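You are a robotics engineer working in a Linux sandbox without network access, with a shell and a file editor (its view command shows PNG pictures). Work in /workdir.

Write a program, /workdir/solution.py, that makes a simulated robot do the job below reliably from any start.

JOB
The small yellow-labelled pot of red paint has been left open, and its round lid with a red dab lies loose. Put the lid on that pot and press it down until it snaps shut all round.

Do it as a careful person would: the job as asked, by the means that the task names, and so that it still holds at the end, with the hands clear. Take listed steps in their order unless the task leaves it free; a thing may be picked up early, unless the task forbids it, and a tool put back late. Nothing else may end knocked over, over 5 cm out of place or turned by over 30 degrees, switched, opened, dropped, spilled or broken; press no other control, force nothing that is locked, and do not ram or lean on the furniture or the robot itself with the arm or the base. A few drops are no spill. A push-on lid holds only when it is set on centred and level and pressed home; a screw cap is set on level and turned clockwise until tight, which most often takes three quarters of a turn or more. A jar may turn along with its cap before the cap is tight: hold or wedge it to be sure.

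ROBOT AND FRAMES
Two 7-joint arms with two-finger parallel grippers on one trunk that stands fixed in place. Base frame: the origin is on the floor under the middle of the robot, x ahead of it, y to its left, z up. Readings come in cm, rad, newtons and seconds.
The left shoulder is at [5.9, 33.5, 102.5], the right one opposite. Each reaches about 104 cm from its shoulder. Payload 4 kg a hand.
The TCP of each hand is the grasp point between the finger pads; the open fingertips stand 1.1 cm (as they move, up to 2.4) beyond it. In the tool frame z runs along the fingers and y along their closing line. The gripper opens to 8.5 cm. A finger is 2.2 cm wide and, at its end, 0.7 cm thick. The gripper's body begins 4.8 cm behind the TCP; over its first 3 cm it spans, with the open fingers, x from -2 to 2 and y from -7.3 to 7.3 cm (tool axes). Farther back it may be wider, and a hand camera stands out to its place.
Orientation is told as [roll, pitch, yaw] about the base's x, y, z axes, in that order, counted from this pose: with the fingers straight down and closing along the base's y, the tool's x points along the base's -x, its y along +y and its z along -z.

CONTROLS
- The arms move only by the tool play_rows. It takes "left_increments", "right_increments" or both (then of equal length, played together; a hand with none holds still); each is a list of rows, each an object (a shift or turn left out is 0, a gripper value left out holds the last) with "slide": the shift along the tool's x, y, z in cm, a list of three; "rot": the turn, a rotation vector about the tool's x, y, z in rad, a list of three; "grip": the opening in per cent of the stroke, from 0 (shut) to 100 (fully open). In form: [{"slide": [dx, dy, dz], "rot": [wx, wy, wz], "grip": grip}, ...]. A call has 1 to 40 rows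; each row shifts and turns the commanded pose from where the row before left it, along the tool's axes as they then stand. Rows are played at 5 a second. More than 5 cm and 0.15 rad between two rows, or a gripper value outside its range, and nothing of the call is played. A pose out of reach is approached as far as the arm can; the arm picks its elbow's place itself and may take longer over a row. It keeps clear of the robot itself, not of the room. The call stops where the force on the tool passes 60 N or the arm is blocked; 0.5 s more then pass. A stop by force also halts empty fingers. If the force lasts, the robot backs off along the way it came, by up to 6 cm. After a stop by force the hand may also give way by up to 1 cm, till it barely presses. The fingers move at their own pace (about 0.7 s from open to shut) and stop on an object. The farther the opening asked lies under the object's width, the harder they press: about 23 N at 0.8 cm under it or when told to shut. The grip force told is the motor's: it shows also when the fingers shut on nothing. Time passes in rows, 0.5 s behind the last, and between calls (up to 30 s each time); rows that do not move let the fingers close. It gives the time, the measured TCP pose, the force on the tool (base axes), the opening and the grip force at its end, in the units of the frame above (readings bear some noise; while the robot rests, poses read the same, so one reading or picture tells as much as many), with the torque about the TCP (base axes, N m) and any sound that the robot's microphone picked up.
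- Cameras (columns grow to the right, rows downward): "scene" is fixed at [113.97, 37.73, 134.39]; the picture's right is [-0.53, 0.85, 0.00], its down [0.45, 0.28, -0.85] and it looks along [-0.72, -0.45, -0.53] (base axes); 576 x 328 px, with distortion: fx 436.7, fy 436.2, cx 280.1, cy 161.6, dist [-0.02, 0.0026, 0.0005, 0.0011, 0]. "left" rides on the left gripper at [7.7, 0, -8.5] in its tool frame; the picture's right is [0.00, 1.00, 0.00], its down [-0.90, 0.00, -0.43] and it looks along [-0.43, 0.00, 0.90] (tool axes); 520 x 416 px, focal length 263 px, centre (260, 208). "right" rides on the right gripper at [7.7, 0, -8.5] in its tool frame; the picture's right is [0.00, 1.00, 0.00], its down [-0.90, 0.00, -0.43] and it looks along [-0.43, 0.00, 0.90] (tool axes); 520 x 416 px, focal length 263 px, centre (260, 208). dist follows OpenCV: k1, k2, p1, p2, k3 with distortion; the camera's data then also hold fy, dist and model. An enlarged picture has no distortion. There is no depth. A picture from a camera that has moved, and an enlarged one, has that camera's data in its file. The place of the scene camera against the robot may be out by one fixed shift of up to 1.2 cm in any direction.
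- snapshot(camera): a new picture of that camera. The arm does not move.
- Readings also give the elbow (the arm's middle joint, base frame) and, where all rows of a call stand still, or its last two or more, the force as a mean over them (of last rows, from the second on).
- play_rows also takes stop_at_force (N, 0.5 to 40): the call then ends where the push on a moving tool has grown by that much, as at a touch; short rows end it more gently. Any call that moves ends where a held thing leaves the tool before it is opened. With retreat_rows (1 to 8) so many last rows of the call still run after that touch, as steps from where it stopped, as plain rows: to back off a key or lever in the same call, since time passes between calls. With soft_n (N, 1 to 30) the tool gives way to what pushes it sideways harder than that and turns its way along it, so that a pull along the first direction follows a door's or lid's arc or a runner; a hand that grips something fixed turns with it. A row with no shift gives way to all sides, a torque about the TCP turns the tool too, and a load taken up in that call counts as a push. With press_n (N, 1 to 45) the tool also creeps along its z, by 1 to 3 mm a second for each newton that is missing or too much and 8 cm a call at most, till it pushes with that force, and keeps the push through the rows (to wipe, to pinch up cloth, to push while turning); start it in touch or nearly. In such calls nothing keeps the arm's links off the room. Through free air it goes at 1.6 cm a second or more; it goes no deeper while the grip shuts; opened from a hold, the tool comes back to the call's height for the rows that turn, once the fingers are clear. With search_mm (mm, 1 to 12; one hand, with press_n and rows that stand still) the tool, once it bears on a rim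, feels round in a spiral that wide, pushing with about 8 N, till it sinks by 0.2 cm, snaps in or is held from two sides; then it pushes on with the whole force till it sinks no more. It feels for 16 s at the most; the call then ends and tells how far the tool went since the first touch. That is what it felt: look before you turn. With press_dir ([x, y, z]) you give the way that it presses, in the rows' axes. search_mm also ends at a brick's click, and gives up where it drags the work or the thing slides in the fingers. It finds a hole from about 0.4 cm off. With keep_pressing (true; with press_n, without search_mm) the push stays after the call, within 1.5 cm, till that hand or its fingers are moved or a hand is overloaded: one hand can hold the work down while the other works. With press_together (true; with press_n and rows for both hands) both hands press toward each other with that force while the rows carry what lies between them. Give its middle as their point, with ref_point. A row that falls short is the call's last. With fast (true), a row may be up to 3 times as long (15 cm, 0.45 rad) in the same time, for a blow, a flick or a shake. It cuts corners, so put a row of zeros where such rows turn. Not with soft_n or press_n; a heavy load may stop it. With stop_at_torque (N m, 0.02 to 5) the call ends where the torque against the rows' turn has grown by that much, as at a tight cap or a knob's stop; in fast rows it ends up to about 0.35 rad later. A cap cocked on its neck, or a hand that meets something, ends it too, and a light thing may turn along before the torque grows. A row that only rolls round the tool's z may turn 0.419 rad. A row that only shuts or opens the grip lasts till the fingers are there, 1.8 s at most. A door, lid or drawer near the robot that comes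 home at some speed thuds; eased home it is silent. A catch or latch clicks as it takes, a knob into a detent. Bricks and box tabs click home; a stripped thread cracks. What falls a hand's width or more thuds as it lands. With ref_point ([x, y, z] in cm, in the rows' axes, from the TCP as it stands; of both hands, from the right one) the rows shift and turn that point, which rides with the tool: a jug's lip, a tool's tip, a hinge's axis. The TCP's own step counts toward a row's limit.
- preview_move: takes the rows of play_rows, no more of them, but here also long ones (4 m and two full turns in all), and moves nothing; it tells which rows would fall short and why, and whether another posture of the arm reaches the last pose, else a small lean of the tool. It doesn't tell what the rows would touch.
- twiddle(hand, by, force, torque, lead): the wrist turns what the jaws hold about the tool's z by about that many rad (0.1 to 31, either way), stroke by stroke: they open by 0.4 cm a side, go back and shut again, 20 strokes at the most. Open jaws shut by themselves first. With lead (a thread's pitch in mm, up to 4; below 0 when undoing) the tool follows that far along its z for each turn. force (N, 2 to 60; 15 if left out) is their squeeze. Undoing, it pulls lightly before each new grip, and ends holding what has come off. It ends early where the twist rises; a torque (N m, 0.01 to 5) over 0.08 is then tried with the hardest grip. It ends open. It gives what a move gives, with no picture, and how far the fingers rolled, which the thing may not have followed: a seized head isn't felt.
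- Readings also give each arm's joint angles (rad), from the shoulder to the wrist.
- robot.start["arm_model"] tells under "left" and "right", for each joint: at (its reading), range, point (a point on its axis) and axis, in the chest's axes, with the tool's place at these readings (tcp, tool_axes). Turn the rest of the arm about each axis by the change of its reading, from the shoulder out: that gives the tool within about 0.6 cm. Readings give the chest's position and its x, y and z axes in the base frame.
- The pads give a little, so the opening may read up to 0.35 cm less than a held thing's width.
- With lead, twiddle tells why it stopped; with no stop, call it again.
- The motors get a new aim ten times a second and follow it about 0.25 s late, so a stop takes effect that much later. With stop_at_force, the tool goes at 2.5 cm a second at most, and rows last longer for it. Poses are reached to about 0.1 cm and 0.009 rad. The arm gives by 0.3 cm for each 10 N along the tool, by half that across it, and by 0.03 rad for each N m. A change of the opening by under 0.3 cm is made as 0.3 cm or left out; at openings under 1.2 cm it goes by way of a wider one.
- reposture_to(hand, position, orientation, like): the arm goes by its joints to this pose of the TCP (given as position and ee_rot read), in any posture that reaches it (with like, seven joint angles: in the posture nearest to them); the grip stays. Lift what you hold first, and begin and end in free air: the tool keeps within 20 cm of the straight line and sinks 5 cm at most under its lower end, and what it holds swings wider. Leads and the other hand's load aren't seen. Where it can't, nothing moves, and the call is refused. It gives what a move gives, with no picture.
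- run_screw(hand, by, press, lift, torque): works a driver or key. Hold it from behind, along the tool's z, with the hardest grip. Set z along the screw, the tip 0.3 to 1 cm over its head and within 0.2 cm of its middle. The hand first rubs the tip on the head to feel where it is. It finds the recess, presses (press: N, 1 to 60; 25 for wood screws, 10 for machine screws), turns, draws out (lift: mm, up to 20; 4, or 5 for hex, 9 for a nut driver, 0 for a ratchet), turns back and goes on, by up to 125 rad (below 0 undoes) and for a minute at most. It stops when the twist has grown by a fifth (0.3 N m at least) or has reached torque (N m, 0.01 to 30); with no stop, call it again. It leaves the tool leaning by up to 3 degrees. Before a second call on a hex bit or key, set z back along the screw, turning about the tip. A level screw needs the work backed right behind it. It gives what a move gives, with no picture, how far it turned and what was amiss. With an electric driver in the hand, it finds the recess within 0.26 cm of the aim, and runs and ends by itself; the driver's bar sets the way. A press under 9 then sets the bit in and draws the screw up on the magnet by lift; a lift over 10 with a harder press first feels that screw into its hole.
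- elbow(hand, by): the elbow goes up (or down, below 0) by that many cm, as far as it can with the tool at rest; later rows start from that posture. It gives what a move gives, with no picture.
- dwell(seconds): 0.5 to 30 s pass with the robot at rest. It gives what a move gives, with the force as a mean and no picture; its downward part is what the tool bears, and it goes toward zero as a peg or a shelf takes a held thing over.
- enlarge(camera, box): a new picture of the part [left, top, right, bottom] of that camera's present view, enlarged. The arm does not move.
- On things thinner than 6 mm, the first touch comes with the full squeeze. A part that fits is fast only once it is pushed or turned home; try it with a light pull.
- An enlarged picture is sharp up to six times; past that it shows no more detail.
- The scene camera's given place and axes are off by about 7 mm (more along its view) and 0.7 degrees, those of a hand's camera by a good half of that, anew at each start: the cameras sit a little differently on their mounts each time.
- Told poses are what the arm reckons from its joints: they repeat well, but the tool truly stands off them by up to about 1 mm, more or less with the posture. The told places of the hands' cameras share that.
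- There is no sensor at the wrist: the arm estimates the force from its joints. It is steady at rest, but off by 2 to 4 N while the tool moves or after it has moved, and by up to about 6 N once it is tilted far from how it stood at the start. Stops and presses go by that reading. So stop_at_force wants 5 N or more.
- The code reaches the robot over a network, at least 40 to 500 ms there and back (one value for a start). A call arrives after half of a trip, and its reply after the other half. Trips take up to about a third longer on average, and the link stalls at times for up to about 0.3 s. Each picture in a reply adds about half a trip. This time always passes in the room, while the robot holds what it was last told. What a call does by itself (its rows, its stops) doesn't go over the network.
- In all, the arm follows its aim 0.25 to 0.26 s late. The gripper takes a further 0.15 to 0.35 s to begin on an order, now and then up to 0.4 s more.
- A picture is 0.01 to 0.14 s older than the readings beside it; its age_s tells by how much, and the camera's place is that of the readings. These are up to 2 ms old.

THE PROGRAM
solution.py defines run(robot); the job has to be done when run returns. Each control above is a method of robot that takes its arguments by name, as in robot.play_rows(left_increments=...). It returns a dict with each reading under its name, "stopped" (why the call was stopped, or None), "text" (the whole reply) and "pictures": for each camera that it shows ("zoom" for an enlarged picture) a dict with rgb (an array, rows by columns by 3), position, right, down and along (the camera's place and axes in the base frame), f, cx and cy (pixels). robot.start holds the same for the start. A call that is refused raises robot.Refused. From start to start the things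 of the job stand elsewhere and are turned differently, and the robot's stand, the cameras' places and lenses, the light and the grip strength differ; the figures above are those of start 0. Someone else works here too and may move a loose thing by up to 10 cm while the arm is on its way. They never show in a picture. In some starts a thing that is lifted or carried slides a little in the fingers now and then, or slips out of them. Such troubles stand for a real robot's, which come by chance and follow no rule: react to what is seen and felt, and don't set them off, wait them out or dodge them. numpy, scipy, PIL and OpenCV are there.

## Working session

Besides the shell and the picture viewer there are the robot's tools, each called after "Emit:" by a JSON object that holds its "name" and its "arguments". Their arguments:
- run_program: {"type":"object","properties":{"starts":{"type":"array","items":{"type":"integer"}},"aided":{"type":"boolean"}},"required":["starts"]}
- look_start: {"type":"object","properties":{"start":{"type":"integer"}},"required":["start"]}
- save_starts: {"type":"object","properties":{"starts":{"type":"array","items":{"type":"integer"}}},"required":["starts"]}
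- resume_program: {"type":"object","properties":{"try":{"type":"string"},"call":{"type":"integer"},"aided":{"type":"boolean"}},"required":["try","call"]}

Start 0 reads:
clock: 0.0
left_position: [48.63, 24.19, 106.72]
left_ee_rot: [0.0, 0.0, 0.0]
left_force: [0.0, 0.0, 0.0]
left_torque: [0.0, 0.0, 0.0]
left_finger_gap: 8.51
left_finger_force: 0.0
left_joint angles: [-0.112, 0.337, -0.449, 1.417, 0.145, 1.421, 2.805]
left_elbow: [19.5, 35.09, 142.31]
right_position: [49.74, -21.99, 103.05]
right_ee_rot: [0.0, -0.002, 0.002]
right_force: [0.0, 0.0, 0.0]
right_torque: [0.0, 0.0, 0.0]
right_finger_gap: 8.51
right_finger_force: 0.0
right_joint angles: [-0.339, 0.511, -0.942, 1.45, 0.415, 1.388, 2.525]
right_elbow: [24.79, -40.41, 139.41]
chest position: [-0.0, -0.01, 102.46]
chest axes: [[1.0, -0.0002, 0.0], [0.0002, 1.0, 0.0], [0.0, 0.0, 1.0]]
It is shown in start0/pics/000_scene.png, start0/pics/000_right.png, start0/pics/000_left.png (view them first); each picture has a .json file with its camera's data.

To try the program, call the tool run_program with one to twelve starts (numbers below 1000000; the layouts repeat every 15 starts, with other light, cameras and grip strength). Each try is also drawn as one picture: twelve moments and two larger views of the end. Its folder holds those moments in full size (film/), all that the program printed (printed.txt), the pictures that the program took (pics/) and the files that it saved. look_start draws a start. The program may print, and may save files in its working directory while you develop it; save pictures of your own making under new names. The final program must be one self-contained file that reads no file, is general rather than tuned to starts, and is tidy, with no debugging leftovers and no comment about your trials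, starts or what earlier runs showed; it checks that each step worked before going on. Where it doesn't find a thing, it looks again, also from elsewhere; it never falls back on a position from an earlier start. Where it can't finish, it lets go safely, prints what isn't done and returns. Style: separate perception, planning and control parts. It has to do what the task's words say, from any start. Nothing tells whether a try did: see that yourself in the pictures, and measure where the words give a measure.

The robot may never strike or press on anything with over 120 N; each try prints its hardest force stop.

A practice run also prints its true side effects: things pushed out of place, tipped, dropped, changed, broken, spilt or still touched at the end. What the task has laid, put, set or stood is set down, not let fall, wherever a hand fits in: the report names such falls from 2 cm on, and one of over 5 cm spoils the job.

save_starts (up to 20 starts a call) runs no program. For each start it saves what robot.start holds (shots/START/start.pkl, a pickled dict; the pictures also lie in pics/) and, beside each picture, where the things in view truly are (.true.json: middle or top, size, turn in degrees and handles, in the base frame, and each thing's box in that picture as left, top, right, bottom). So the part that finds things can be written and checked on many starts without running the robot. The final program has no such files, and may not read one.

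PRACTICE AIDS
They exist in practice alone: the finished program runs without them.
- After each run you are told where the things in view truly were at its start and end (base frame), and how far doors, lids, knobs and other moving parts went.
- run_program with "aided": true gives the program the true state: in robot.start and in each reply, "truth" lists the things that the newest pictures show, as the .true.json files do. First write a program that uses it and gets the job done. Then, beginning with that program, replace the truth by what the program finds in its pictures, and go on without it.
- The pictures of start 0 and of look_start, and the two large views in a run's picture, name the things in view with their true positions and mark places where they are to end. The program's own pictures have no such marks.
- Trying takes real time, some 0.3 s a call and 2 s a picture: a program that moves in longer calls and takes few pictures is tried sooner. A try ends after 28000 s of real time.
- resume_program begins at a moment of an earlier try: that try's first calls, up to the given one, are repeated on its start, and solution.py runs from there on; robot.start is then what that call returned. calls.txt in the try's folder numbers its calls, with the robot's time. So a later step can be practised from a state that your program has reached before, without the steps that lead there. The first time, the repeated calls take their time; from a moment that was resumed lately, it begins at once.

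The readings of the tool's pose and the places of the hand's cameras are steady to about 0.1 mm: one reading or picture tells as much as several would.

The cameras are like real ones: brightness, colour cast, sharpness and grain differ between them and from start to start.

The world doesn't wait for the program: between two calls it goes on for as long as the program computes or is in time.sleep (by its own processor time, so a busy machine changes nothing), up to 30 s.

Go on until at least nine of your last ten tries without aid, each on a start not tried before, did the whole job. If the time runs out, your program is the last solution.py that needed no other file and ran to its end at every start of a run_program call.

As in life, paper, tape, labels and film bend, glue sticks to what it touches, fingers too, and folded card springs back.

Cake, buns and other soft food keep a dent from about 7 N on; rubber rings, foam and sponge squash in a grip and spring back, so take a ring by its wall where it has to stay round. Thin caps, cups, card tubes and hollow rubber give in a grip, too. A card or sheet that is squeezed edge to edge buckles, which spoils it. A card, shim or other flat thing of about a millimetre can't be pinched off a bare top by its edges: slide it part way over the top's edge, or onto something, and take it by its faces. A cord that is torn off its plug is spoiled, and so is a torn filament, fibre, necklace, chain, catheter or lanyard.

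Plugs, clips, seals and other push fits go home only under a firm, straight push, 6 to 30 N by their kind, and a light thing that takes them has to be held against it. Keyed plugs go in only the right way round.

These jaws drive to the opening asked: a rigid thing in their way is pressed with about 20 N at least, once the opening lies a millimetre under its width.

View /workdir/start0/pics/000_scene.png

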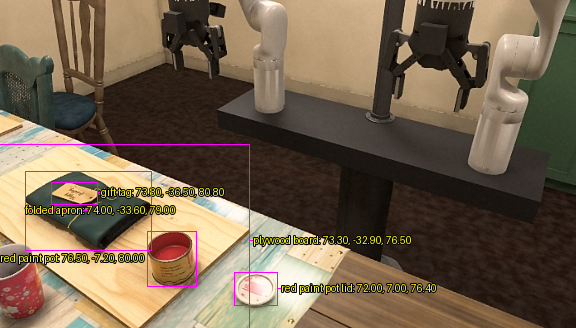

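View /workdir/start0/pics/000_right.png

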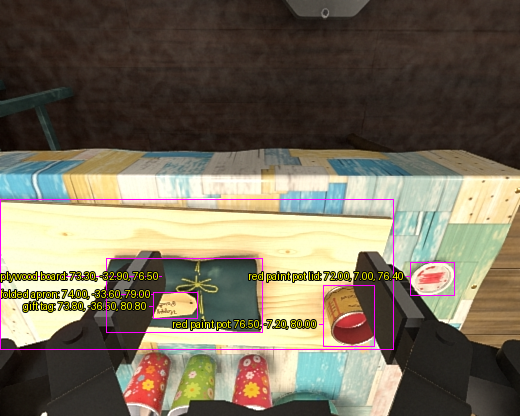

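View /workdir/start0/pics/000_left.png

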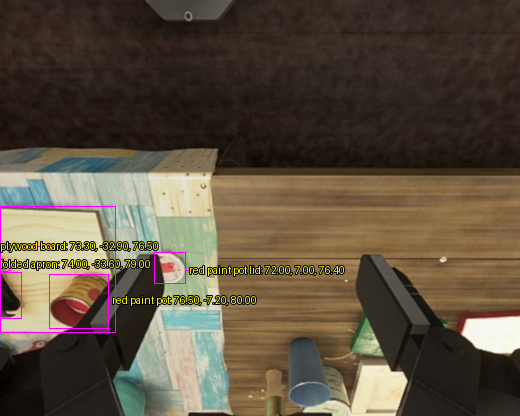

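```bash
cd /workdir; ls -laR . | head -50; for f in start0/pics/*.json; do echo $f; cat $f; echo; done; nproc; python3 -V
```

```text
.:
total 16
drwxr-xr-x  4 agent agent 4096 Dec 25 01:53 .
drwxr-xr-x 22 root  root  4096 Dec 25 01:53 ..
drwxr-xr-x  2 agent agent 4096 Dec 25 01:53 pics
drwxr-xr-x  3 agent agent 4096 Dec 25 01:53 start0

./pics:
total 8
drwxr-xr-x 2 agent agent 4096 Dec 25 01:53 .
drwxr-xr-x 4 agent agent 4096 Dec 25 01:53 ..

./start0:
total 12
drwxr-xr-x 3 agent agent 4096 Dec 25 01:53 .
drwxr-xr-x 4 agent agent 4096 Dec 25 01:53 ..
drwxr-xr-x 2 agent agent 4096 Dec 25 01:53 pics

./start0/pics:
total 880
drwxr-xr-x 2 agent agent   4096 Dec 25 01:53 .
drwxr-xr-x 3 agent agent   4096 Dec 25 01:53 ..
-rw-r--r-- 1 agent agent    192 Jan  1  1970 000_left.json
-rw-r--r-- 1 agent agent 271655 Jan  1  1970 000_left.png
-rw-r--r-- 1 agent agent    194 Jan  1  1970 000_right.json
-rw-r--r-- 1 agent agent 303307 Jan  1  1970 000_right.png
-rw-r--r-- 1 agent agent    273 Jan  1  1970 000_scene.json
-rw-r--r-- 1 agent agent 297619 Jan  1  1970 000_scene.png
start0/pics/000_left.json
{"position": [41.1, 24.2, 115.25], "right": [0.0001, 1.0, -0.0004], "down": [0.9027, 0.0001, 0.4303], "along": [0.4303, -0.0004, -0.9027], "f": 262.6, "cx": 260.0, "cy": 208.0, "age_s": 0.091}
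start0/pics/000_right.json
{"position": [42.02, -21.91, 111.46], "right": [-0.0009, 1.0, 0.0008], "down": [0.9016, 0.0005, 0.4327], "along": [0.4327, 0.0011, -0.9016], "f": 262.6, "cx": 260.0, "cy": 208.0, "age_s": 0.095}
start0/pics/000_scene.json
{"position": [113.97, 37.73, 134.39], "right": [-0.5279, 0.8493, 0.0], "down": [0.4533, 0.2817, -0.8457], "along": [-0.7183, -0.4464, -0.5337], "f": 436.7, "cx": 280.1, "cy": 161.6, "fy": 436.2, "dist": [-0.02, 0.0026, 0.0005, 0.0011, 0], "model": "radial", "age_s": 0.087}
2
Python 3.13.15
```

Emit:
{"name": "save_starts", "arguments": {"starts": [0,1,2,3,4,5,6,7,8,9,10,11,12,13,14]}}

```text
shots/0: start.pkl, pics/000_scene.true.json, pics/000_right.true.json, pics/000_left.true.json
shots/1: start.pkl, pics/000_scene.true.json, pics/000_right.true.json, pics/000_left.true.json
shots/2: start.pkl, pics/000_scene.true.json, pics/000_right.true.json, pics/000_left.true.json
shots/3: start.pkl, pics/000_scene.true.json, pics/000_right.true.json, pics/000_left.true.json
shots/4: start.pkl, pics/000_scene.true.json, pics/000_right.true.json, pics/000_left.true.json
shots/5: start.pkl, pics/000_scene.true.json, pics/000_right.true.json, pics/000_left.true.json
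shots/6: start.pkl, pics/000_scene.true.json, pics/000_right.true.json, pics/000_left.true.json
shots/7: start.pkl, pics/000_scene.true.json, pics/000_right.true.json, pics/000_left.true.json
shots/8: start.pkl, pics/000_scene.true.json, pics/000_right.true.json, pics/000_left.true.json
shots/9: start.pkl, pics/000_scene.true.json, pics/000_right.true.json, pics/000_left.true.json
shots/10: start.pkl, pics/000_scene.true.json, pics/000_right.true.json, pics/000_left.true.json
shots/11: start.pkl, pics/000_scene.true.json, pics/000_right.true.json, pics/000_left.true.json
shots/12: start.pkl, pics/000_scene.true.json, pics/000_right.true.json, pics/000_left.true.json
shots/13: start.pkl, pics/000_scene.true.json, pics/000_right.true.json, pics/000_left.true.json
shots/14: start.pkl, pics/000_scene.true.json, pics/000_right.true.json, pics/000_left.true.json
```

```bash
cd /workdir; ls -R shots/0; cat shots/0/pics/000_scene.true.json; python3 -c "
import pickle,json
d=pickle.load(open('shots/0/start.pkl','rb'))
for k,v in d.items():
    if k=='pictures':
        for c,p in v.items(): print(c,{a:(b if a!='rgb' else b.shape) for a,b in p.items()})
    else: print(k,v)
"
python3 -c "
from PIL import Image
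for c in ['scene','left','right']:
    ims=[Image.open(f'shots/{i}/pics/000_{c}.png') for i in range(15)]
    w,h=ims[0].size
    S=Image.new('RGB',(w*3,h*5))
    for i,m in enumerate(ims): S.paste(m,((i%3)*w,(i//3)*h))
    S.save(f'/tmp/all_{c}.png')
"
```

```text
shots/0:
pics
start.pkl

shots/0/pics:
000_left.json
000_left.png
000_left.true.json
000_right.json
000_right.png
000_right.true.json
000_scene.json
000_scene.png
000_scene.true.json
{"time_s": 0.0, "things": [{"name": "red paint pot", "centre": [76.5, -7.2, 80.0], "size": [7.2, 7.2, 5.8], "yaw": -111.0, "tilt": 0, "foot_top_z": [77.1, 82.9], "box": [147, 231, 196, 286]}, {"name": "gift tag", "centre": [73.8, -36.5, 80.8], "size": [9.5, 4.6, 0.1], "yaw": -82.0, "tilt": 0, "foot_top_z": [80.8, 80.9], "box": [51, 182, 97, 204]}, {"name": "folded apron", "centre": [74.0, -33.6, 79.0], "size": [23.3, 13.5, 3.7], "yaw": -90.0, "tilt": 0, "foot_top_z": [77.1, 80.8], "box": [25, 171, 151, 250]}, {"name": "plywood board", "centre": [73.3, -32.9, 76.5], "size": [60.0, 28.5, 1.1], "yaw": -93.0, "tilt": 0, "foot_top_z": [76.0, 77.1], "box": [-17, 144, 249, 331]}, {"name": "red paint pot lid", "centre": [72.0, 7.0, 76.4], "size": [7.0, 7.0, 0.8], "yaw": -90.0, "tilt": 0, "foot_top_z": [76.0, 76.8], "box": [234, 272, 277, 305]}]}stopped None
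text clock: 0.0
left_position: [48.63, 24.19, 106.72]
left_ee_rot: [0.0, 0.0, 0.0]
left_force: [0.0, 0.0, 0.0]
left_torque: [0.0, 0.0, 0.0]
left_finger_gap: 8.51
left_finger_force: 0.0
left_joint angles: [-0.112, 0.337, -0.449, 1.417, 0.145, 1.421, 2.805]
left_elbow: [19.5, 35.09, 142.31]
right_position: [49.74, -21.99, 103.05]
right_ee_rot: [0.0, -0.002, 0.002]
right_force: [0.0, 0.0, 0.0]
right_torque: [0.0, 0.0, 0.0]
right_finger_gap: 8.51
right_finger_force: 0.0
right_joint angles: [-0.339, 0.511, -0.942, 1.45, 0.415, 1.388, 2.525]
right_elbow: [24.79, -40.41, 139.41]
chest position: [-0.0, -0.01, 102.46]
chest axes: [[1.0, -0.0002, 0.0], [0.0002, 1.0, 0.0], [0.0, 0.0, 1.0]]
clock 0.0
left_position [48.63, 24.19, 106.72]
left_ee_rot [0.0, 0.0, 0.0]
left_force [0.0, 0.0, 0.0]
left_torque [0.0, 0.0, 0.0]
left_finger_gap 8.51
left_finger_force 0.0
left_joint angles [-0.112, 0.337, -0.449, 1.417, 0.145, 1.421, 2.805]
left_elbow [19.5, 35.09, 142.31]
right_position [49.74, -21.99, 103.05]
right_ee_rot [0.0, -0.002, 0.002]
right_force [0.0, 0.0, 0.0]
right_torque [0.0, 0.0, 0.0]
right_finger_gap 8.51
right_finger_force 0.0
right_joint angles [-0.339, 0.511, -0.942, 1.45, 0.415, 1.388, 2.525]
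right_elbow [24.79, -40.41, 139.41]
chest position [-0.0, -0.01, 102.46]
chest axes [[1.0, -0.0002, 0.0], [0.0002, 1.0, 0.0], [0.0, 0.0, 1.0]]
scene {'position': array([113.97,  37.73, 134.39]), 'right': array([-0.5279,  0.8493,  0.    ]), 'down': array([ 0.4533,  0.2817, -0.8457]), 'along': array([-0.7183, -0.4464, -0.5337]), 'f': 436.7, 'cx': 280.1, 'cy': 161.6, 'fy': 436.2, 'dist': array([-0.02  ,  0.0026,  0.0005,  0.0011,  0.    ]), 'model': 'radial', 'age_s': 0.087, 'rgb': (328, 576, 3)}
right {'position': array([ 42.02, -21.91, 111.46]), 'right': array([-9.e-04,  1.e+00,  8.e-04]), 'down': array([9.016e-01, 5.000e-04, 4.327e-01]), 'along': array([ 0.4327,  0.0011, -0.9016]), 'f': 262.6, 'cx': 260.0, 'cy': 208.0, 'age_s': 0.095, 'rgb': (416, 520, 3)}
left {'position': array([ 41.1 ,  24.2 , 115.25]), 'right': array([ 1.e-04,  1.e+00, -4.e-04]), 'down': array([9.027e-01, 1.000e-04, 4.303e-01]), 'along': array([ 4.303e-01, -4.000e-04, -9.027e-01]), 'f': 262.6, 'cx': 260.0, 'cy': 208.0, 'age_s': 0.091, 'rgb': (416, 520, 3)}
arm_model {'left': {'at': [-0.11118, 0.3365, -0.4482, 1.41651, 0.14504, 1.42087, 2.80492], 'range': [[-3.05433, 3.05433], [-2.19911, 2.19911], [-3.05433, 3.05433], [0.03491, 2.53073], [-3.05433, 3.05433], [-2.04204, 2.04204], [-3.05433, 3.05433]], 'point': [[6.0, 33.0, -12.84], [5.94, 33.53, 0.0], [12.77, 34.94, 19.86], [19.48, 35.11, 39.81], [38.74, 27.7, 36.79], [48.62, 24.23, 35.21], [48.62, 24.2, 18.47]], 'axis': [[0.0, 0.0, -1.0], [-0.111, 0.9938, 0.0], [0.3282, 0.0367, 0.9439], [0.3065, 0.9411, -0.1431], [0.9333, -0.3266, -0.149], [0.3303, 0.9439, -0.0003], [0.0001, -0.0003, -1.0]], 'slides': [False, False, False, False, False, False, False], 'tcp': [48.62, 24.2, 4.26], 'tool_axes': [[-1.0, -0.0001, -0.0001], [-0.0001, 1.0, -0.0003], [0.0001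, -0.0003, -1.0]]}, 'right': {'at': [-0.3379, 0.51191, -0.94283, 1.44967, 0.41574, 1.38684, 2.52479], 'range': [[-3.05433, 3.05433], [-2.19911, 2.19911], [-3.05433, 3.05433], [0.03491, 2.53073], [-3.05433, 3.05433], [-2.04204, 2.04204], [-3.05433, 3.05433]], 'point': [[6.0, -33.0, -12.84], [5.82, -33.51, 0.0], [15.33, -37.52, 18.34], [24.76, -40.44, 36.93], [41.17, -28.06, 33.43], [49.65, -22.01, 31.52], [49.69, -21.98, 14.77]], 'axis': [[0.0, 0.0, 1.0], [0.3314, 0.9435, 0.0], [-0.4622, 0.1624, -0.8718], [-0.4709, 0.7881, 0.3964], [-0.8018, -0.5697, 0.1803], [-0.5794, 0.8151, -0.0008], [-0.0026, -0.0008, 1.0]], 'slides': [False, False, False, False, False, False, False], 'tcp': [49.72, -21.97, 0.57], 'tool_axes': [[-1.0, -0.0011, -0.0026], [-0.0011, 1.0, 0.0008], [0.0026, 0.0008, -1.0]]}}
```

View /tmp/all_scene.png

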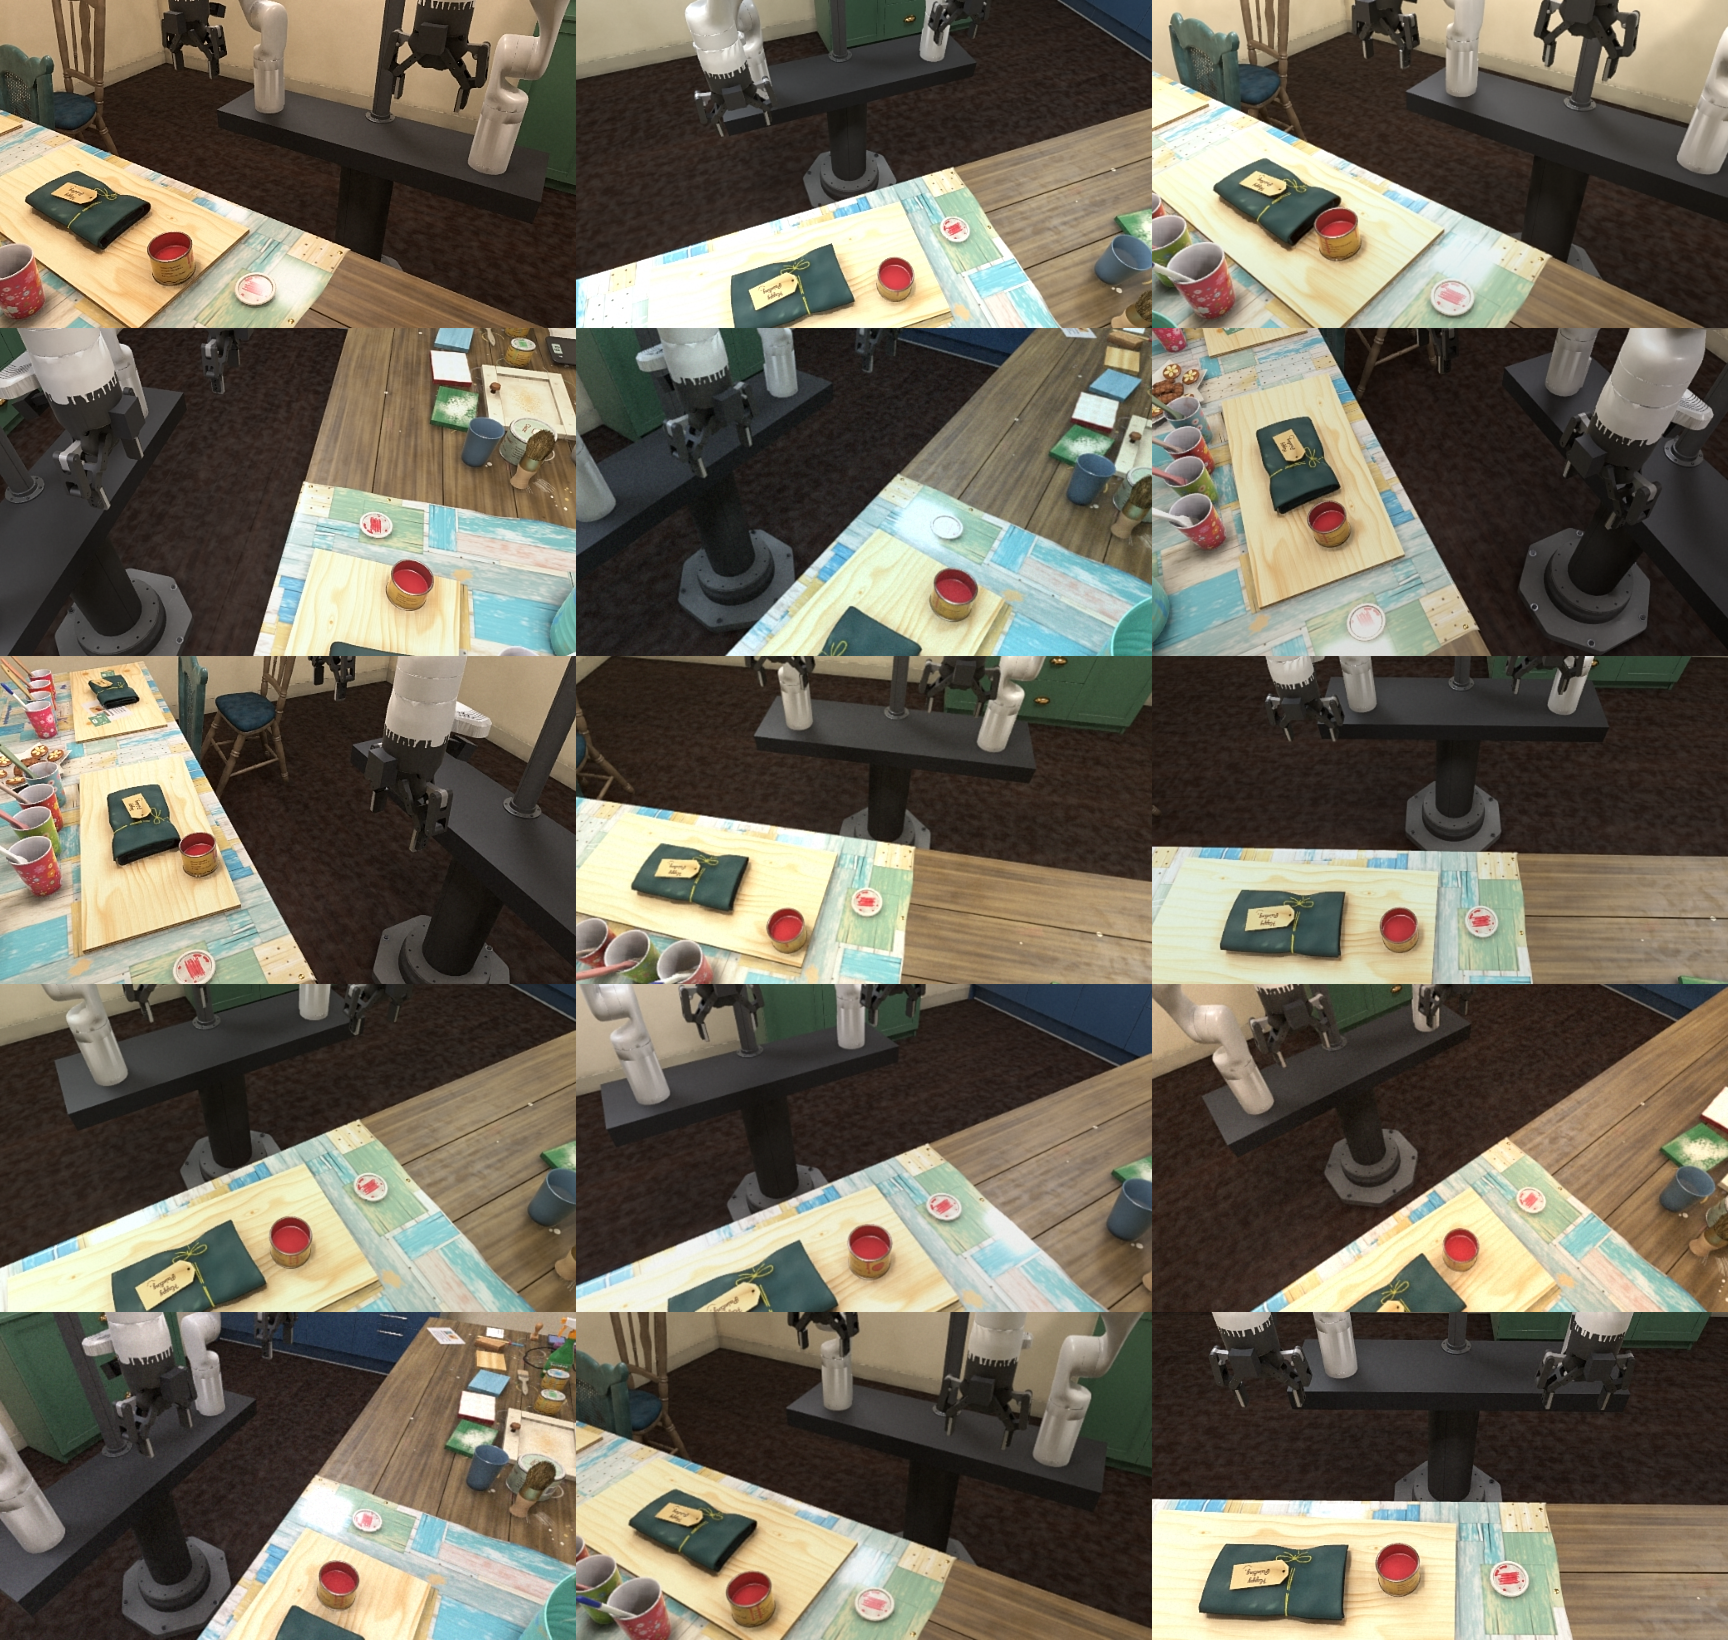

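```bash
cd /workdir; python3 -c "
import pickle,json
for i in range(15):
    d=pickle.load(open(f'shots/{i}/start.pkl','rb'))
    T={}
    for c in ['scene','left','right']:
        for t in json.load(open(f'shots/{i}/pics/000_{c}.true.json'))['things']: T[t['name']]=t
    print(i,d['left_position'],d['left_ee_rot'],d['right_position'],d['right_ee_rot'],d['chest position'])
    for n,t in T.items(): print('    ',n,t['centre'],t['size'],t['yaw'],t['foot_top_z'])
"
```

```text
0 [48.63, 24.19, 106.72] [0.0, 0.0, 0.0] [49.74, -21.99, 103.05] [0.0, -0.002, 0.002] [-0.0, -0.01, 102.46]
     red paint pot [76.5, -7.2, 80.0] [7.2, 7.2, 5.8] -111.0 [77.1, 82.9]
     gift tag [73.8, -36.5, 80.8] [9.5, 4.6, 0.1] -82.0 [80.8, 80.9]
     folded apron [74.0, -33.6, 79.0] [23.3, 13.5, 3.7] -90.0 [77.1, 80.8]
     plywood board [73.3, -32.9, 76.5] [60.0, 28.5, 1.1] -93.0 [76.0, 77.1]
     red paint pot lid [72.0, 7.0, 76.4] [7.0, 7.0, 0.8] -90.0 [76.0, 76.8]
1 [43.56, 14.79, 106.49] [0.002, 0.0, 0.0] [53.48, -38.36, 103.66] [0.0, -0.002, 0.002] [-0.0, 0.0, 102.5]
     red paint pot [84.9, -17.4, 80.0] [7.2, 7.2, 5.8] -103.0 [77.1, 82.9]
     gift tag [78.8, -41.5, 80.8] [9.5, 4.6, 0.1] -82.0 [80.8, 80.9]
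     folded apron [79.0, -38.6, 79.0] [23.3, 13.5, 3.7] -90.0 [77.1, 80.8]
     plywood board [78.3, -37.9, 76.5] [60.0, 28.5, 1.1] -93.0 [76.0, 77.1]
2 [44.49, 11.61, 107.18] [0.0, 0.0, 0.0] [48.73, -24.09, 101.71] [0.003, -0.002, 0.0] [0.0, -0.01, 102.48]
     red paint pot [74.7, -15.2, 80.0] [7.2, 7.2, 5.8] 19.0 [77.1, 82.9]
     gift tag [73.8, -36.5, 80.8] [9.5, 4.6, 0.1] -82.0 [80.8, 80.9]
     folded apron [74.0, -33.6, 79.0] [23.3, 13.5, 3.7] -90.0 [77.1, 80.8]
     plywood board [73.3, -32.9, 76.5] [60.0, 28.5, 1.1] -93.0 [76.0, 77.1]
     red paint pot lid [72.0, 7.0, 76.4] [7.0, 7.0, 0.8] -90.0 [76.0, 76.8]
3 [44.0, 13.28, 104.99] [0.0, 0.0, 0.0] [41.14, -20.61, 110.51] [0.0, -0.002, 0.0] [-0.01, 0.01, 102.48]
     red paint pot [83.9, -8.5, 80.0] [7.2, 7.2, 5.8] 109.0 [77.1, 82.9]
     red paint pot lid [77.0, 7.0, 76.4] [7.0, 7.0, 0.8] -90.0 [76.0, 76.8]
4 [51.0, 18.64, 103.29] [0.0, 0.0, -0.002] [49.06, -23.41, 103.52] [0.0, -0.002, -0.002] [0.0, 0.0, 102.48]
     red paint pot [85.9, -10.1, 80.0] [7.2, 7.2, 5.8] -112.0 [77.1, 82.9]
     red paint pot lid [77.0, 7.0, 76.4] [7.0, 7.0, 0.8] -90.0 [76.0, 76.8]
     gift tag [78.8, -36.5, 80.8] [9.5, 4.6, 0.1] -82.0 [80.8, 80.9]
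     folded apron [79.0, -33.6, 79.0] [23.3, 13.5, 3.7] -90.0 [77.1, 80.8]
     plywood board [78.3, -32.9, 76.5] [60.0, 28.5, 1.1] -93.0 [76.0, 77.1]
5 [43.5, 14.92, 105.57] [0.0, 0.0, 0.0] [48.61, -24.34, 103.94] [0.0, -0.002, -0.002] [-0.01, 0.01, 102.48]
     red paint pot [76.8, -13.3, 80.0] [7.2, 7.2, 5.8] 64.0 [77.1, 82.9]
     gift tag [78.8, -36.5, 80.8] [9.5, 4.6, 0.1] -82.0 [80.8, 80.9]
     folded apron [79.0, -33.6, 79.0] [23.3, 13.5, 3.7] -90.0 [77.1, 80.8]
     plywood board [78.3, -32.9, 76.5] [60.0, 28.5, 1.1] -93.0 [76.0, 77.1]
6 [51.15, 18.4, 102.2] [0.0, 0.0, 0.0] [41.82, -19.14, 106.87] [0.001, -0.002, 0.0] [0.0, 0.01, 102.46]
     red paint pot [74.6, -10.7, 80.0] [7.2, 7.2, 5.8] -76.0 [77.1, 82.9]
     red paint pot lid [82.0, 12.0, 76.4] [7.0, 7.0, 0.8] -90.0 [76.0, 76.8]
7 [43.7, 14.44, 109.93] [0.0, 0.0, 0.002] [39.99, -22.73, 109.99] [0.0, -0.002, 0.0] [-0.01, 0.0, 102.47]
     red paint pot [83.2, -12.7, 80.0] [7.2, 7.2, 5.8] -69.0 [77.1, 82.9]
8 [44.12, 12.73, 108.13] [0.0, -0.002, -0.002] [51.81, -34.3, 101.38] [0.0, 0.0, 0.0] [-0.01, 0.0, 102.49]
     red paint pot [85.6, -15.0, 80.0] [7.2, 7.2, 5.8] -165.0 [77.1, 82.9]
     gift tag [83.8, -41.5, 80.8] [9.5, 4.6, 0.1] -82.0 [80.8, 80.9]
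     folded apron [84.1, -38.6, 79.0] [23.3, 13.5, 3.7] -90.0 [77.1, 80.8]
     plywood board [83.3, -37.9, 76.5] [60.0, 28.5, 1.1] -93.0 [76.0, 77.1]
9 [51.2, 18.27, 100.56] [0.0, 0.0, 0.0] [42.17, -18.33, 109.71] [0.002, -0.002, 0.0] [0.02, 0.0, 102.48]
     red paint pot [76.7, -14.7, 80.0] [7.2, 7.2, 5.8] -7.0 [77.1, 82.9]
     red paint pot lid [72.0, 7.0, 76.4] [7.0, 7.0, 0.8] -90.0 [76.0, 76.8]
10 [51.27, 18.13, 103.77] [0.0, 0.0, 0.0] [43.6, -14.68, 105.22] [0.002, -0.002, -0.002] [0.01, 0.0, 102.48]
     red paint pot [85.6, -7.8, 80.0] [7.2, 7.2, 5.8] 117.0 [77.1, 82.9]
     red paint pot lid [82.0, 12.0, 76.4] [7.0, 7.0, 0.8] -90.0 [76.0, 76.8]
11 [44.8, 10.55, 106.27] [0.0, -0.002, 0.002] [40.31, -22.18, 109.94] [0.0, -0.002, 0.0] [0.01, 0.0, 102.48]
     red paint pot [81.8, -15.6, 80.0] [7.2, 7.2, 5.8] -59.0 [77.1, 82.9]
12 [43.17, 15.79, 110.19] [0.0, 0.0, -0.002] [41.87, -19.03, 107.3] [0.002, 0.0, 0.0] [0.01, 0.01, 102.48]
     red paint pot [72.9, -14.6, 80.0] [7.2, 7.2, 5.8] -52.0 [77.1, 82.9]
13 [50.45, 20.34, 102.12] [-0.002, -0.002, 0.002] [43.92, -13.6, 109.43] [0.0, 0.0, 0.002] [-0.0, -0.02, 102.47]
     red paint pot [83.2, -5.9, 80.0] [7.2, 7.2, 5.8] 64.0 [77.1, 82.9]
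     red paint pot lid [72.0, 12.0, 76.4] [7.0, 7.0, 0.8] -90.0 [76.0, 76.8]
14 [51.66, 16.97, 101.05] [0.0, -0.002, 0.0] [52.73, -34.03, 101.9] [0.0, -0.002, 0.0] [-0.0, 0.01, 102.48]
     red paint pot [72.3, -12.9, 80.0] [7.2, 7.2, 5.8] -125.0 [77.1, 82.9]
     gift tag [73.8, -36.5, 80.8] [9.5, 4.6, 0.1] -82.0 [80.8, 80.9]
     folded apron [74.0, -33.6, 79.0] [23.3, 13.5, 3.7] -90.0 [77.1, 80.8]
     plywood board [73.3, -32.9, 76.5] [60.0, 28.5, 1.1] -93.0 [76.0, 77.1]
     red paint pot lid [72.0, 7.0, 76.4] [7.0, 7.0, 0.8] -90.0 [76.0, 76.8]
```

View /tmp/all_right.png

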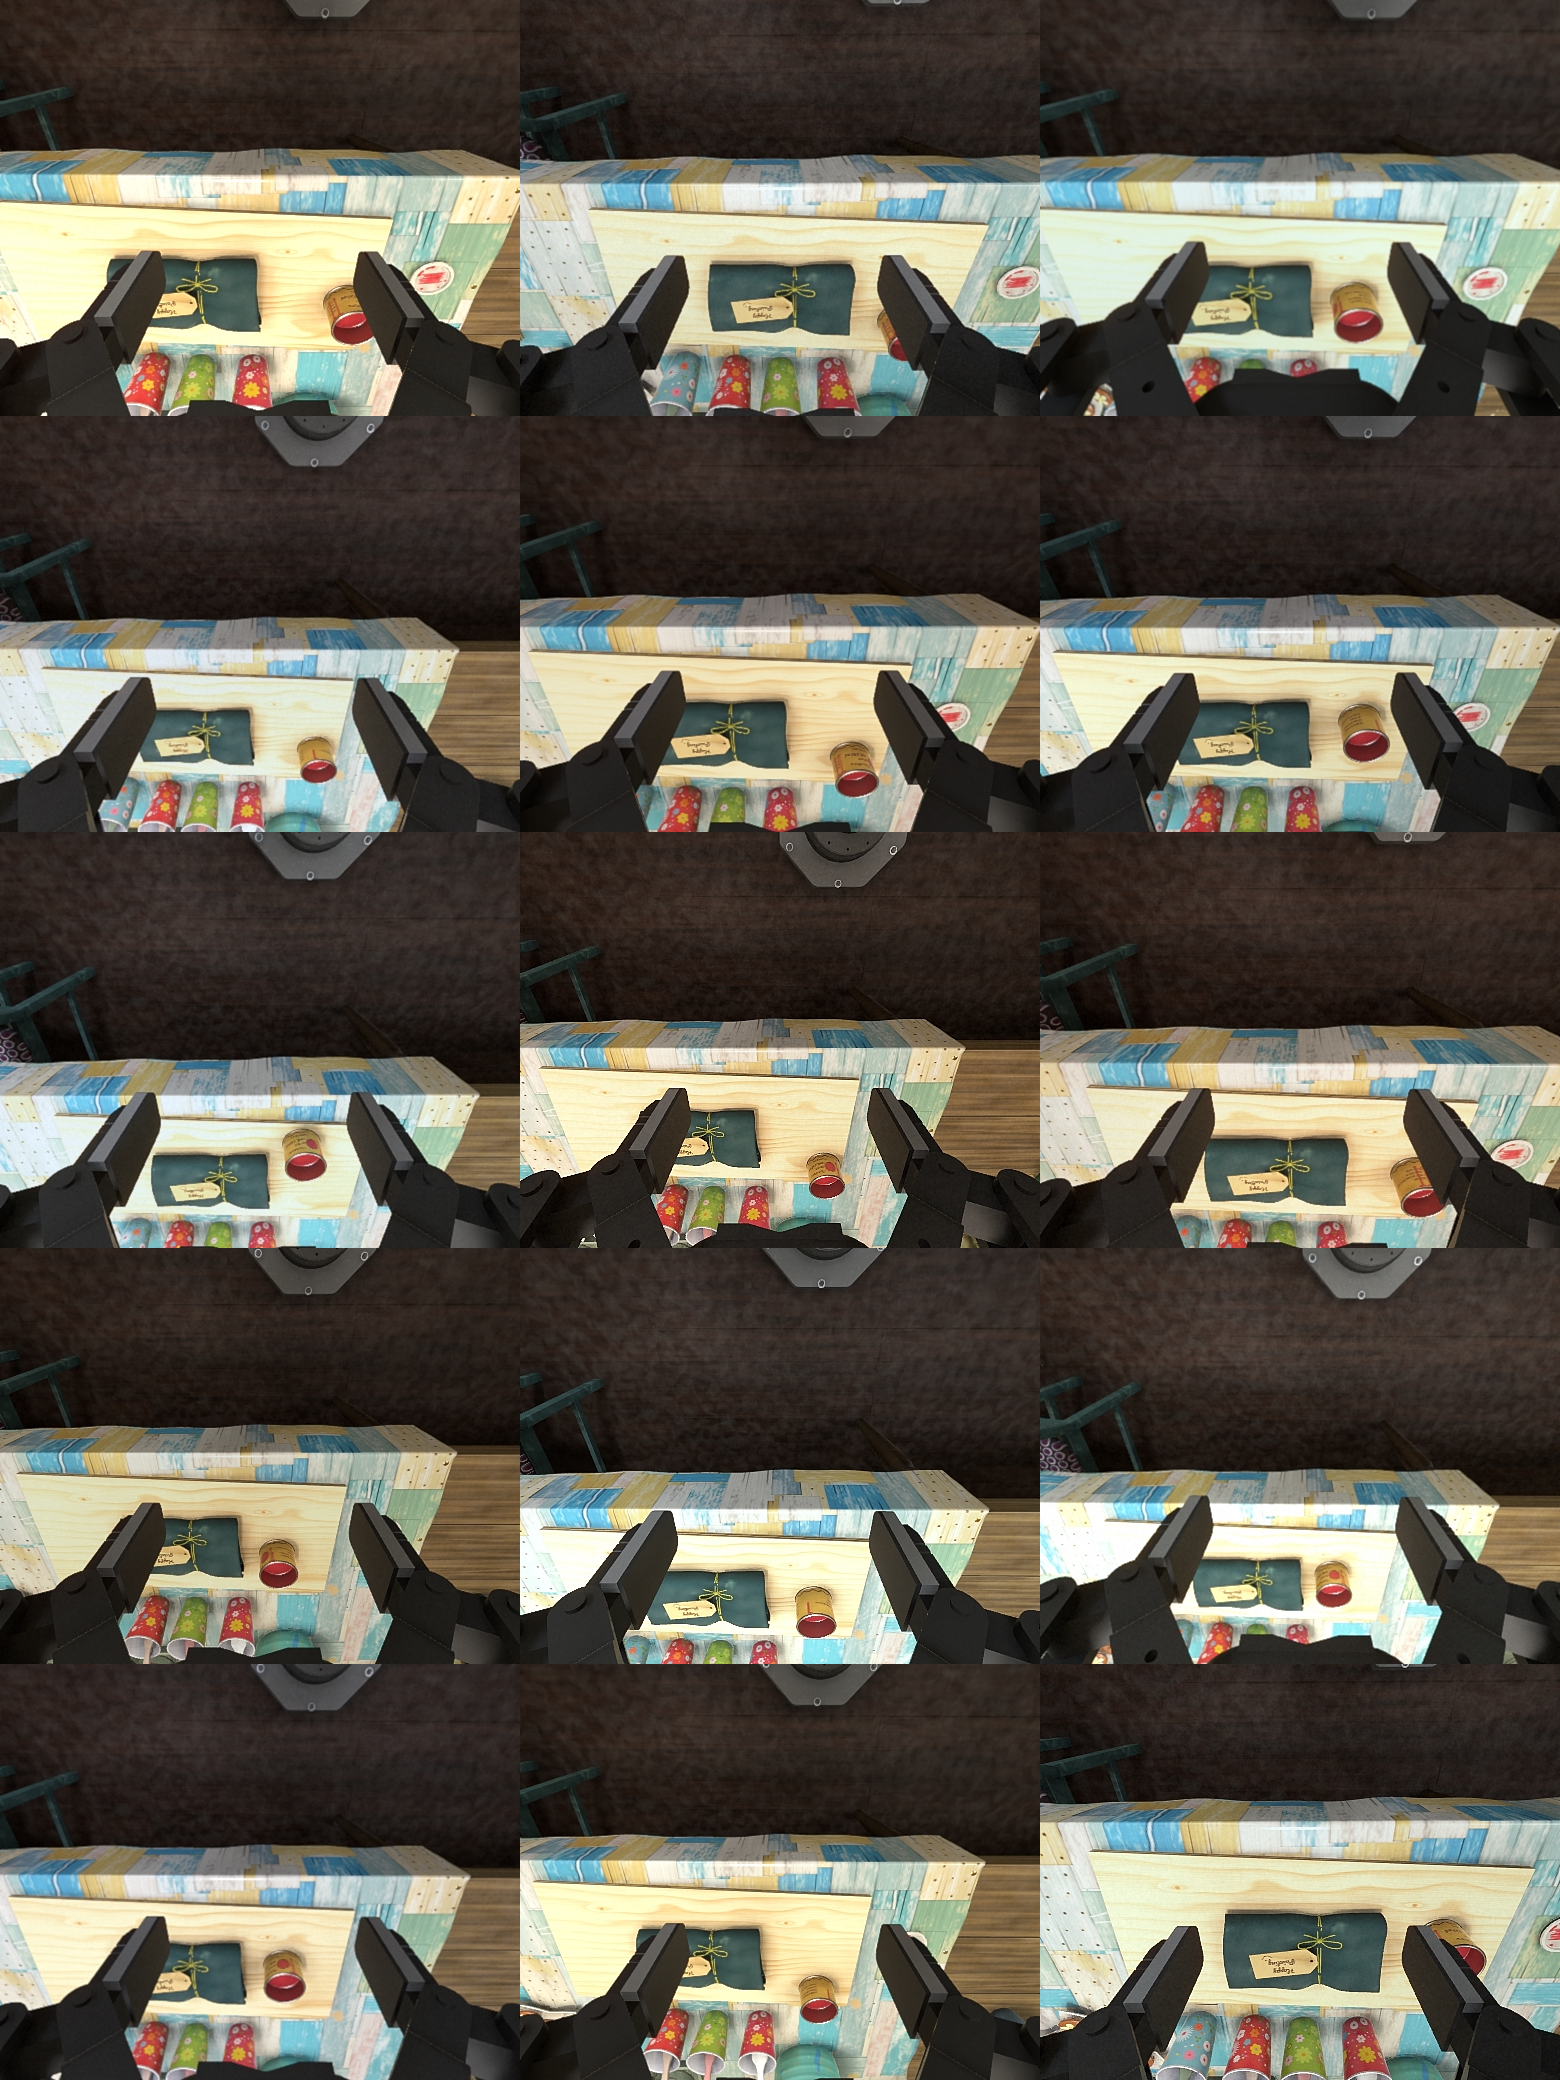

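```bash
mkdir -p /workdir/dev; cd /workdir; cat > dev/base.py <<'EOF'
import numpy as np, pickle
from scipy.spatial.transform import Rotation as Rot
R0 = np.diag([-1.0, 1.0, -1.0])
def rot_of(rpy): return Rot.from_euler('xyz', rpy).as_matrix() @ R0
def lean(heading, tilt): return Rot.from_euler('z', heading).as_matrix() @ Rot.from_euler('y', -tilt).as_matrix() @ R0
class Arm:
    def __init__(s, robot, side):
        s.robot=robot; s.side=side; s.last=robot.start
        s.shoulder=np.array([5.9, 33.5 if side=='left' else -33.5, 102.5])
    @property
    def p(s): return np.array(s.last[s.side+'_position'],float)
    @property
    def R(s): return rot_of(s.last[s.side+'_ee_rot'])
    def rows(s,p,R,step=4.0,turn=0.12,p0=None,Ra=None):
        p0=s.p if p0 is None else p0; Ra=s.R if Ra is None else Ra
        w=Rot.from_matrix(Ra.T@R).as_rotvec(); d=np.array(p)-p0
        n=int(max(1,np.ceil(np.linalg.norm(d)/step),np.ceil(np.linalg.norm(w)/turn)))
        out=[]
        for k in range(n):
            Rk=Ra@Rot.from_rotvec(w*k/n).as_matrix()
            out.append({'slide':(Rk.T@d/n).tolist(),'rot':(w/n).tolist()})
        return out
    def play(s,rows,**kw):
        s.last=s.robot.play_rows(**{s.side+'_increments':rows},**kw); return s.last
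    def move(s,p,R=None,step=4.0,grip=None,**kw):
        R=s.R if R is None else R
        rows=s.rows(p,R,step)
        if grip is not None: rows[0]['grip']=grip
        r=s.play(rows,**kw)
        print('move',s.side,np.round(p,2),'err',np.round(s.p-p,2),np.round(Rot.from_matrix(s.R@R.T).as_rotvec(),3),r['stopped'],r[s.side+'_force'],r[s.side+'_joint angles'],list(r.get('pictures',{})),r['clock'])
        return r
    def heading(s,p): return np.arctan2(p[1]-s.shoulder[1],p[0]-s.shoulder[0])
def truth(r,name):
    for t in r.get('truth',[]):
        if t['name']==name: return t
def project(pic,P):
    d=np.asarray(P,float)-pic['position']; z=d@pic['along']
    return np.stack([pic['cx']+pic['f']*(d@pic['right'])/z,pic['cy']+pic['f']*(d@pic['down'])/z],-1)
EOF
cat dev/base.py > solution.py; cat >> solution.py <<'EOF'
def run(robot):
    a=Arm(robot,'right')
    print(robot.start['truth'])
    lid=np.array([72,7,76.8]); pot=np.array([76.5,-7.2,82.9])
    for name,c in (('lid',lid),('pot',pot)):
        for tilt,back in ((0.3,8),(0.9,7)):
            R=lean(a.heading(c),tilt)
            a.move(c+np.array([0,0,14.])-R[:,2]*4,R)
            r=a.move(c-R[:,2]*back,R)
            print(r['text'])
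            r=robot.snapshot(camera='right'); print(r['text'], r.keys())
            pic=r['pictures']['right']; u,v=project(pic,c)
            r=robot.enlarge(camera='right',box=[int(u-70),int(v-56),int(u+70),int(v+56)])
            print(r['text'],{k:(v if k!='rgb' else v.shape) for k,v in r['pictures']['zoom'].items()})
        a.move(a.p+[0,0,12])
EOF
```

```text
(no output)
```

Emit:
{"name": "run_program", "arguments": {"starts": [0], "aided": true}}

```text
start 0: the program ran to its end; ended at 29 s after 18 calls; force stops 0; side effects: none; picture: runs/002_start0/film.png
truly, at the start (base frame, cm): red paint pot middle [76.5, -7.2, 80.0], turned -111.0 degrees; gift tag middle [73.8, -36.5, 80.8], turned -82.0 degrees; folded apron middle [74.0, -33.6, 79.0], turned -90.0 degrees; plywood board middle [73.3, -32.9, 76.5], turned -93.0 degrees; red paint pot lid middle [72.0, 7.0, 76.4], turned -90.0 degrees
truly, at the end (base frame, cm): red paint pot middle [76.5, -7.2, 80.0], turned -111.0 degrees; red paint pot lid middle [72.0, 7.0, 76.4], turned -90.0 degrees; folded apron middle [74.0, -33.6, 79.0], turned -90.0 degrees; white paint brush middle [97.6, -22.7, 85.9], turned -78.0 degrees; flowered beaker middle [94.7, -23.3, 81.1], turned -65.0 degrees; plywood board middle [73.3, -32.9, 76.5], turned -93.0 degrees; gift tag middle [73.8, -36.5, 80.8], turned -82.0 degrees; flowered beaker middle [94.7, -33.8, 81.1], turned -69.0 degrees; small water tub middle [111.7, -11.8, 85.5], turned -76.0 degrees
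112, 0.337, -0.449, 1.415, 0.145, 1.421, 2.805]
left_elbow: [19.5, 35.09, 142.31]
right_position: [74.24, -8.15, 90.56]
right_ee_rot: [-0.002, -0.298, 0.358]
right_force: [-1.0, -0.9, 1.0]
right_torque: [0.21, 0.03, -0.03]
right_finger_gap: 8.51
right_finger_force: 0.0
right_joint angles: [0.061, 1.04, -0.836, 0.906, 0.81, 1.148, 2.777]
right_elbow: [42.0, -31.5, 124.2]
right joints allow a turn about the tool's z of: [6.283, -0.349]
chest position: [-0.0, -0.01, 102.46]
chest axes: [[1.0, 0.0, 0.0], [0.0, 1.0, 0.0], [0.0, 0.0, 1.0]]
taken dict_keys(['stopped', 'text', 'taken', 'truth', 'pictures'])
3.71 times; it has an f, cx and cy of its own {'position': array([ 65.02, -11.45,  96.39]), 'right': array([-0.3491,  0.9371, -0.0011]), 'down': array([0.6897, 0.2577, 0.6767]), 'along': array([ 0.6343,  0.2354, -0.7363]), 'f': 975.4, 'cx': 260.0, 'cy': 215.4, 'age_s': 0.106, 'rgb': (416, 520, 3)}
move right [73.56 -8.29 99.39] err [0.05 0.02 0.05] [ 0.002  0.006 -0.005] None [1.2, -0.9, 0.5] [0.197, 0.59, -0.229, 1.639, 1.347, 0.108, 1.866] [] 23.6
move right [71.36 -9.11 87.25] err [0.12 0.05 0.09] [ 0.003 -0.007  0.004] None [-0.4, -0.4, 1.7] [0.766, 0.838, 0.656, 1.85, 0.714, -0.524, 2.154] [] 25.8
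clock: 25.8
left_position: [48.62, 24.19, 106.72]
left_ee_rot: [0.0, 0.0, 0.0]
left_force: [-0.2, 1.9, 0.4]
left_torque: [-0.08, 0.09, 0.02]
left_finger_gap: 8.51
left_finger_force: 0.1
left_joint angles: [-0.112, 0.337, -0.449, 1.415, 0.145, 1.421, 2.805]
left_elbow: [19.5, 35.09, 142.31]
right_position: [71.48, -9.06, 87.34]
right_ee_rot: [0.0, -0.908, 0.361]
right_force: [-0.4, -0.4, 1.7]
right_torque: [0.31, 0.04, -0.02]
right_finger_gap: 8.51
right_finger_force: 0.0
right_joint angles: [0.766, 0.838, 0.656, 1.85, 0.714, -0.524, 2.154]
right_elbow: [29.21, -11.58, 130.3]
right joints allow a turn about the tool's z of: [6.283, -2.793]
chest position: [-0.0, -0.01, 102.46]
chest axes: [[1.0, 0.0, 0.0], [0.0, 1.0, 0.0], [0.0, 0.0, 1.0]]
taken dict_keys(['stopped', 'text', 'taken', 'truth', 'pictures'])
3.71 times; it has an f, cx and cy of its own {'position': array([ 60.82, -13.12,  86.42]), 'right': array([-3.532e-01,  9.356e-01, -1.000e-04]), 'down': array([0.2045, 0.0773, 0.9758]), 'along': array([ 0.913 ,  0.3447, -0.2186]), 'f': 975.4, 'cx': 260.0, 'cy': 193.1, 'age_s': 0.096, 'rgb': (416, 520, 3)}
move right [71.48 -9.06 99.34] err [-0.04 -0.03 -0.11] [-0.002  0.001  0.   ] None [0.6, 0.7, -0.5] [0.543, 0.539, 0.293, 1.749, 1.278, -0.155, 1.794] [] 28.4
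```

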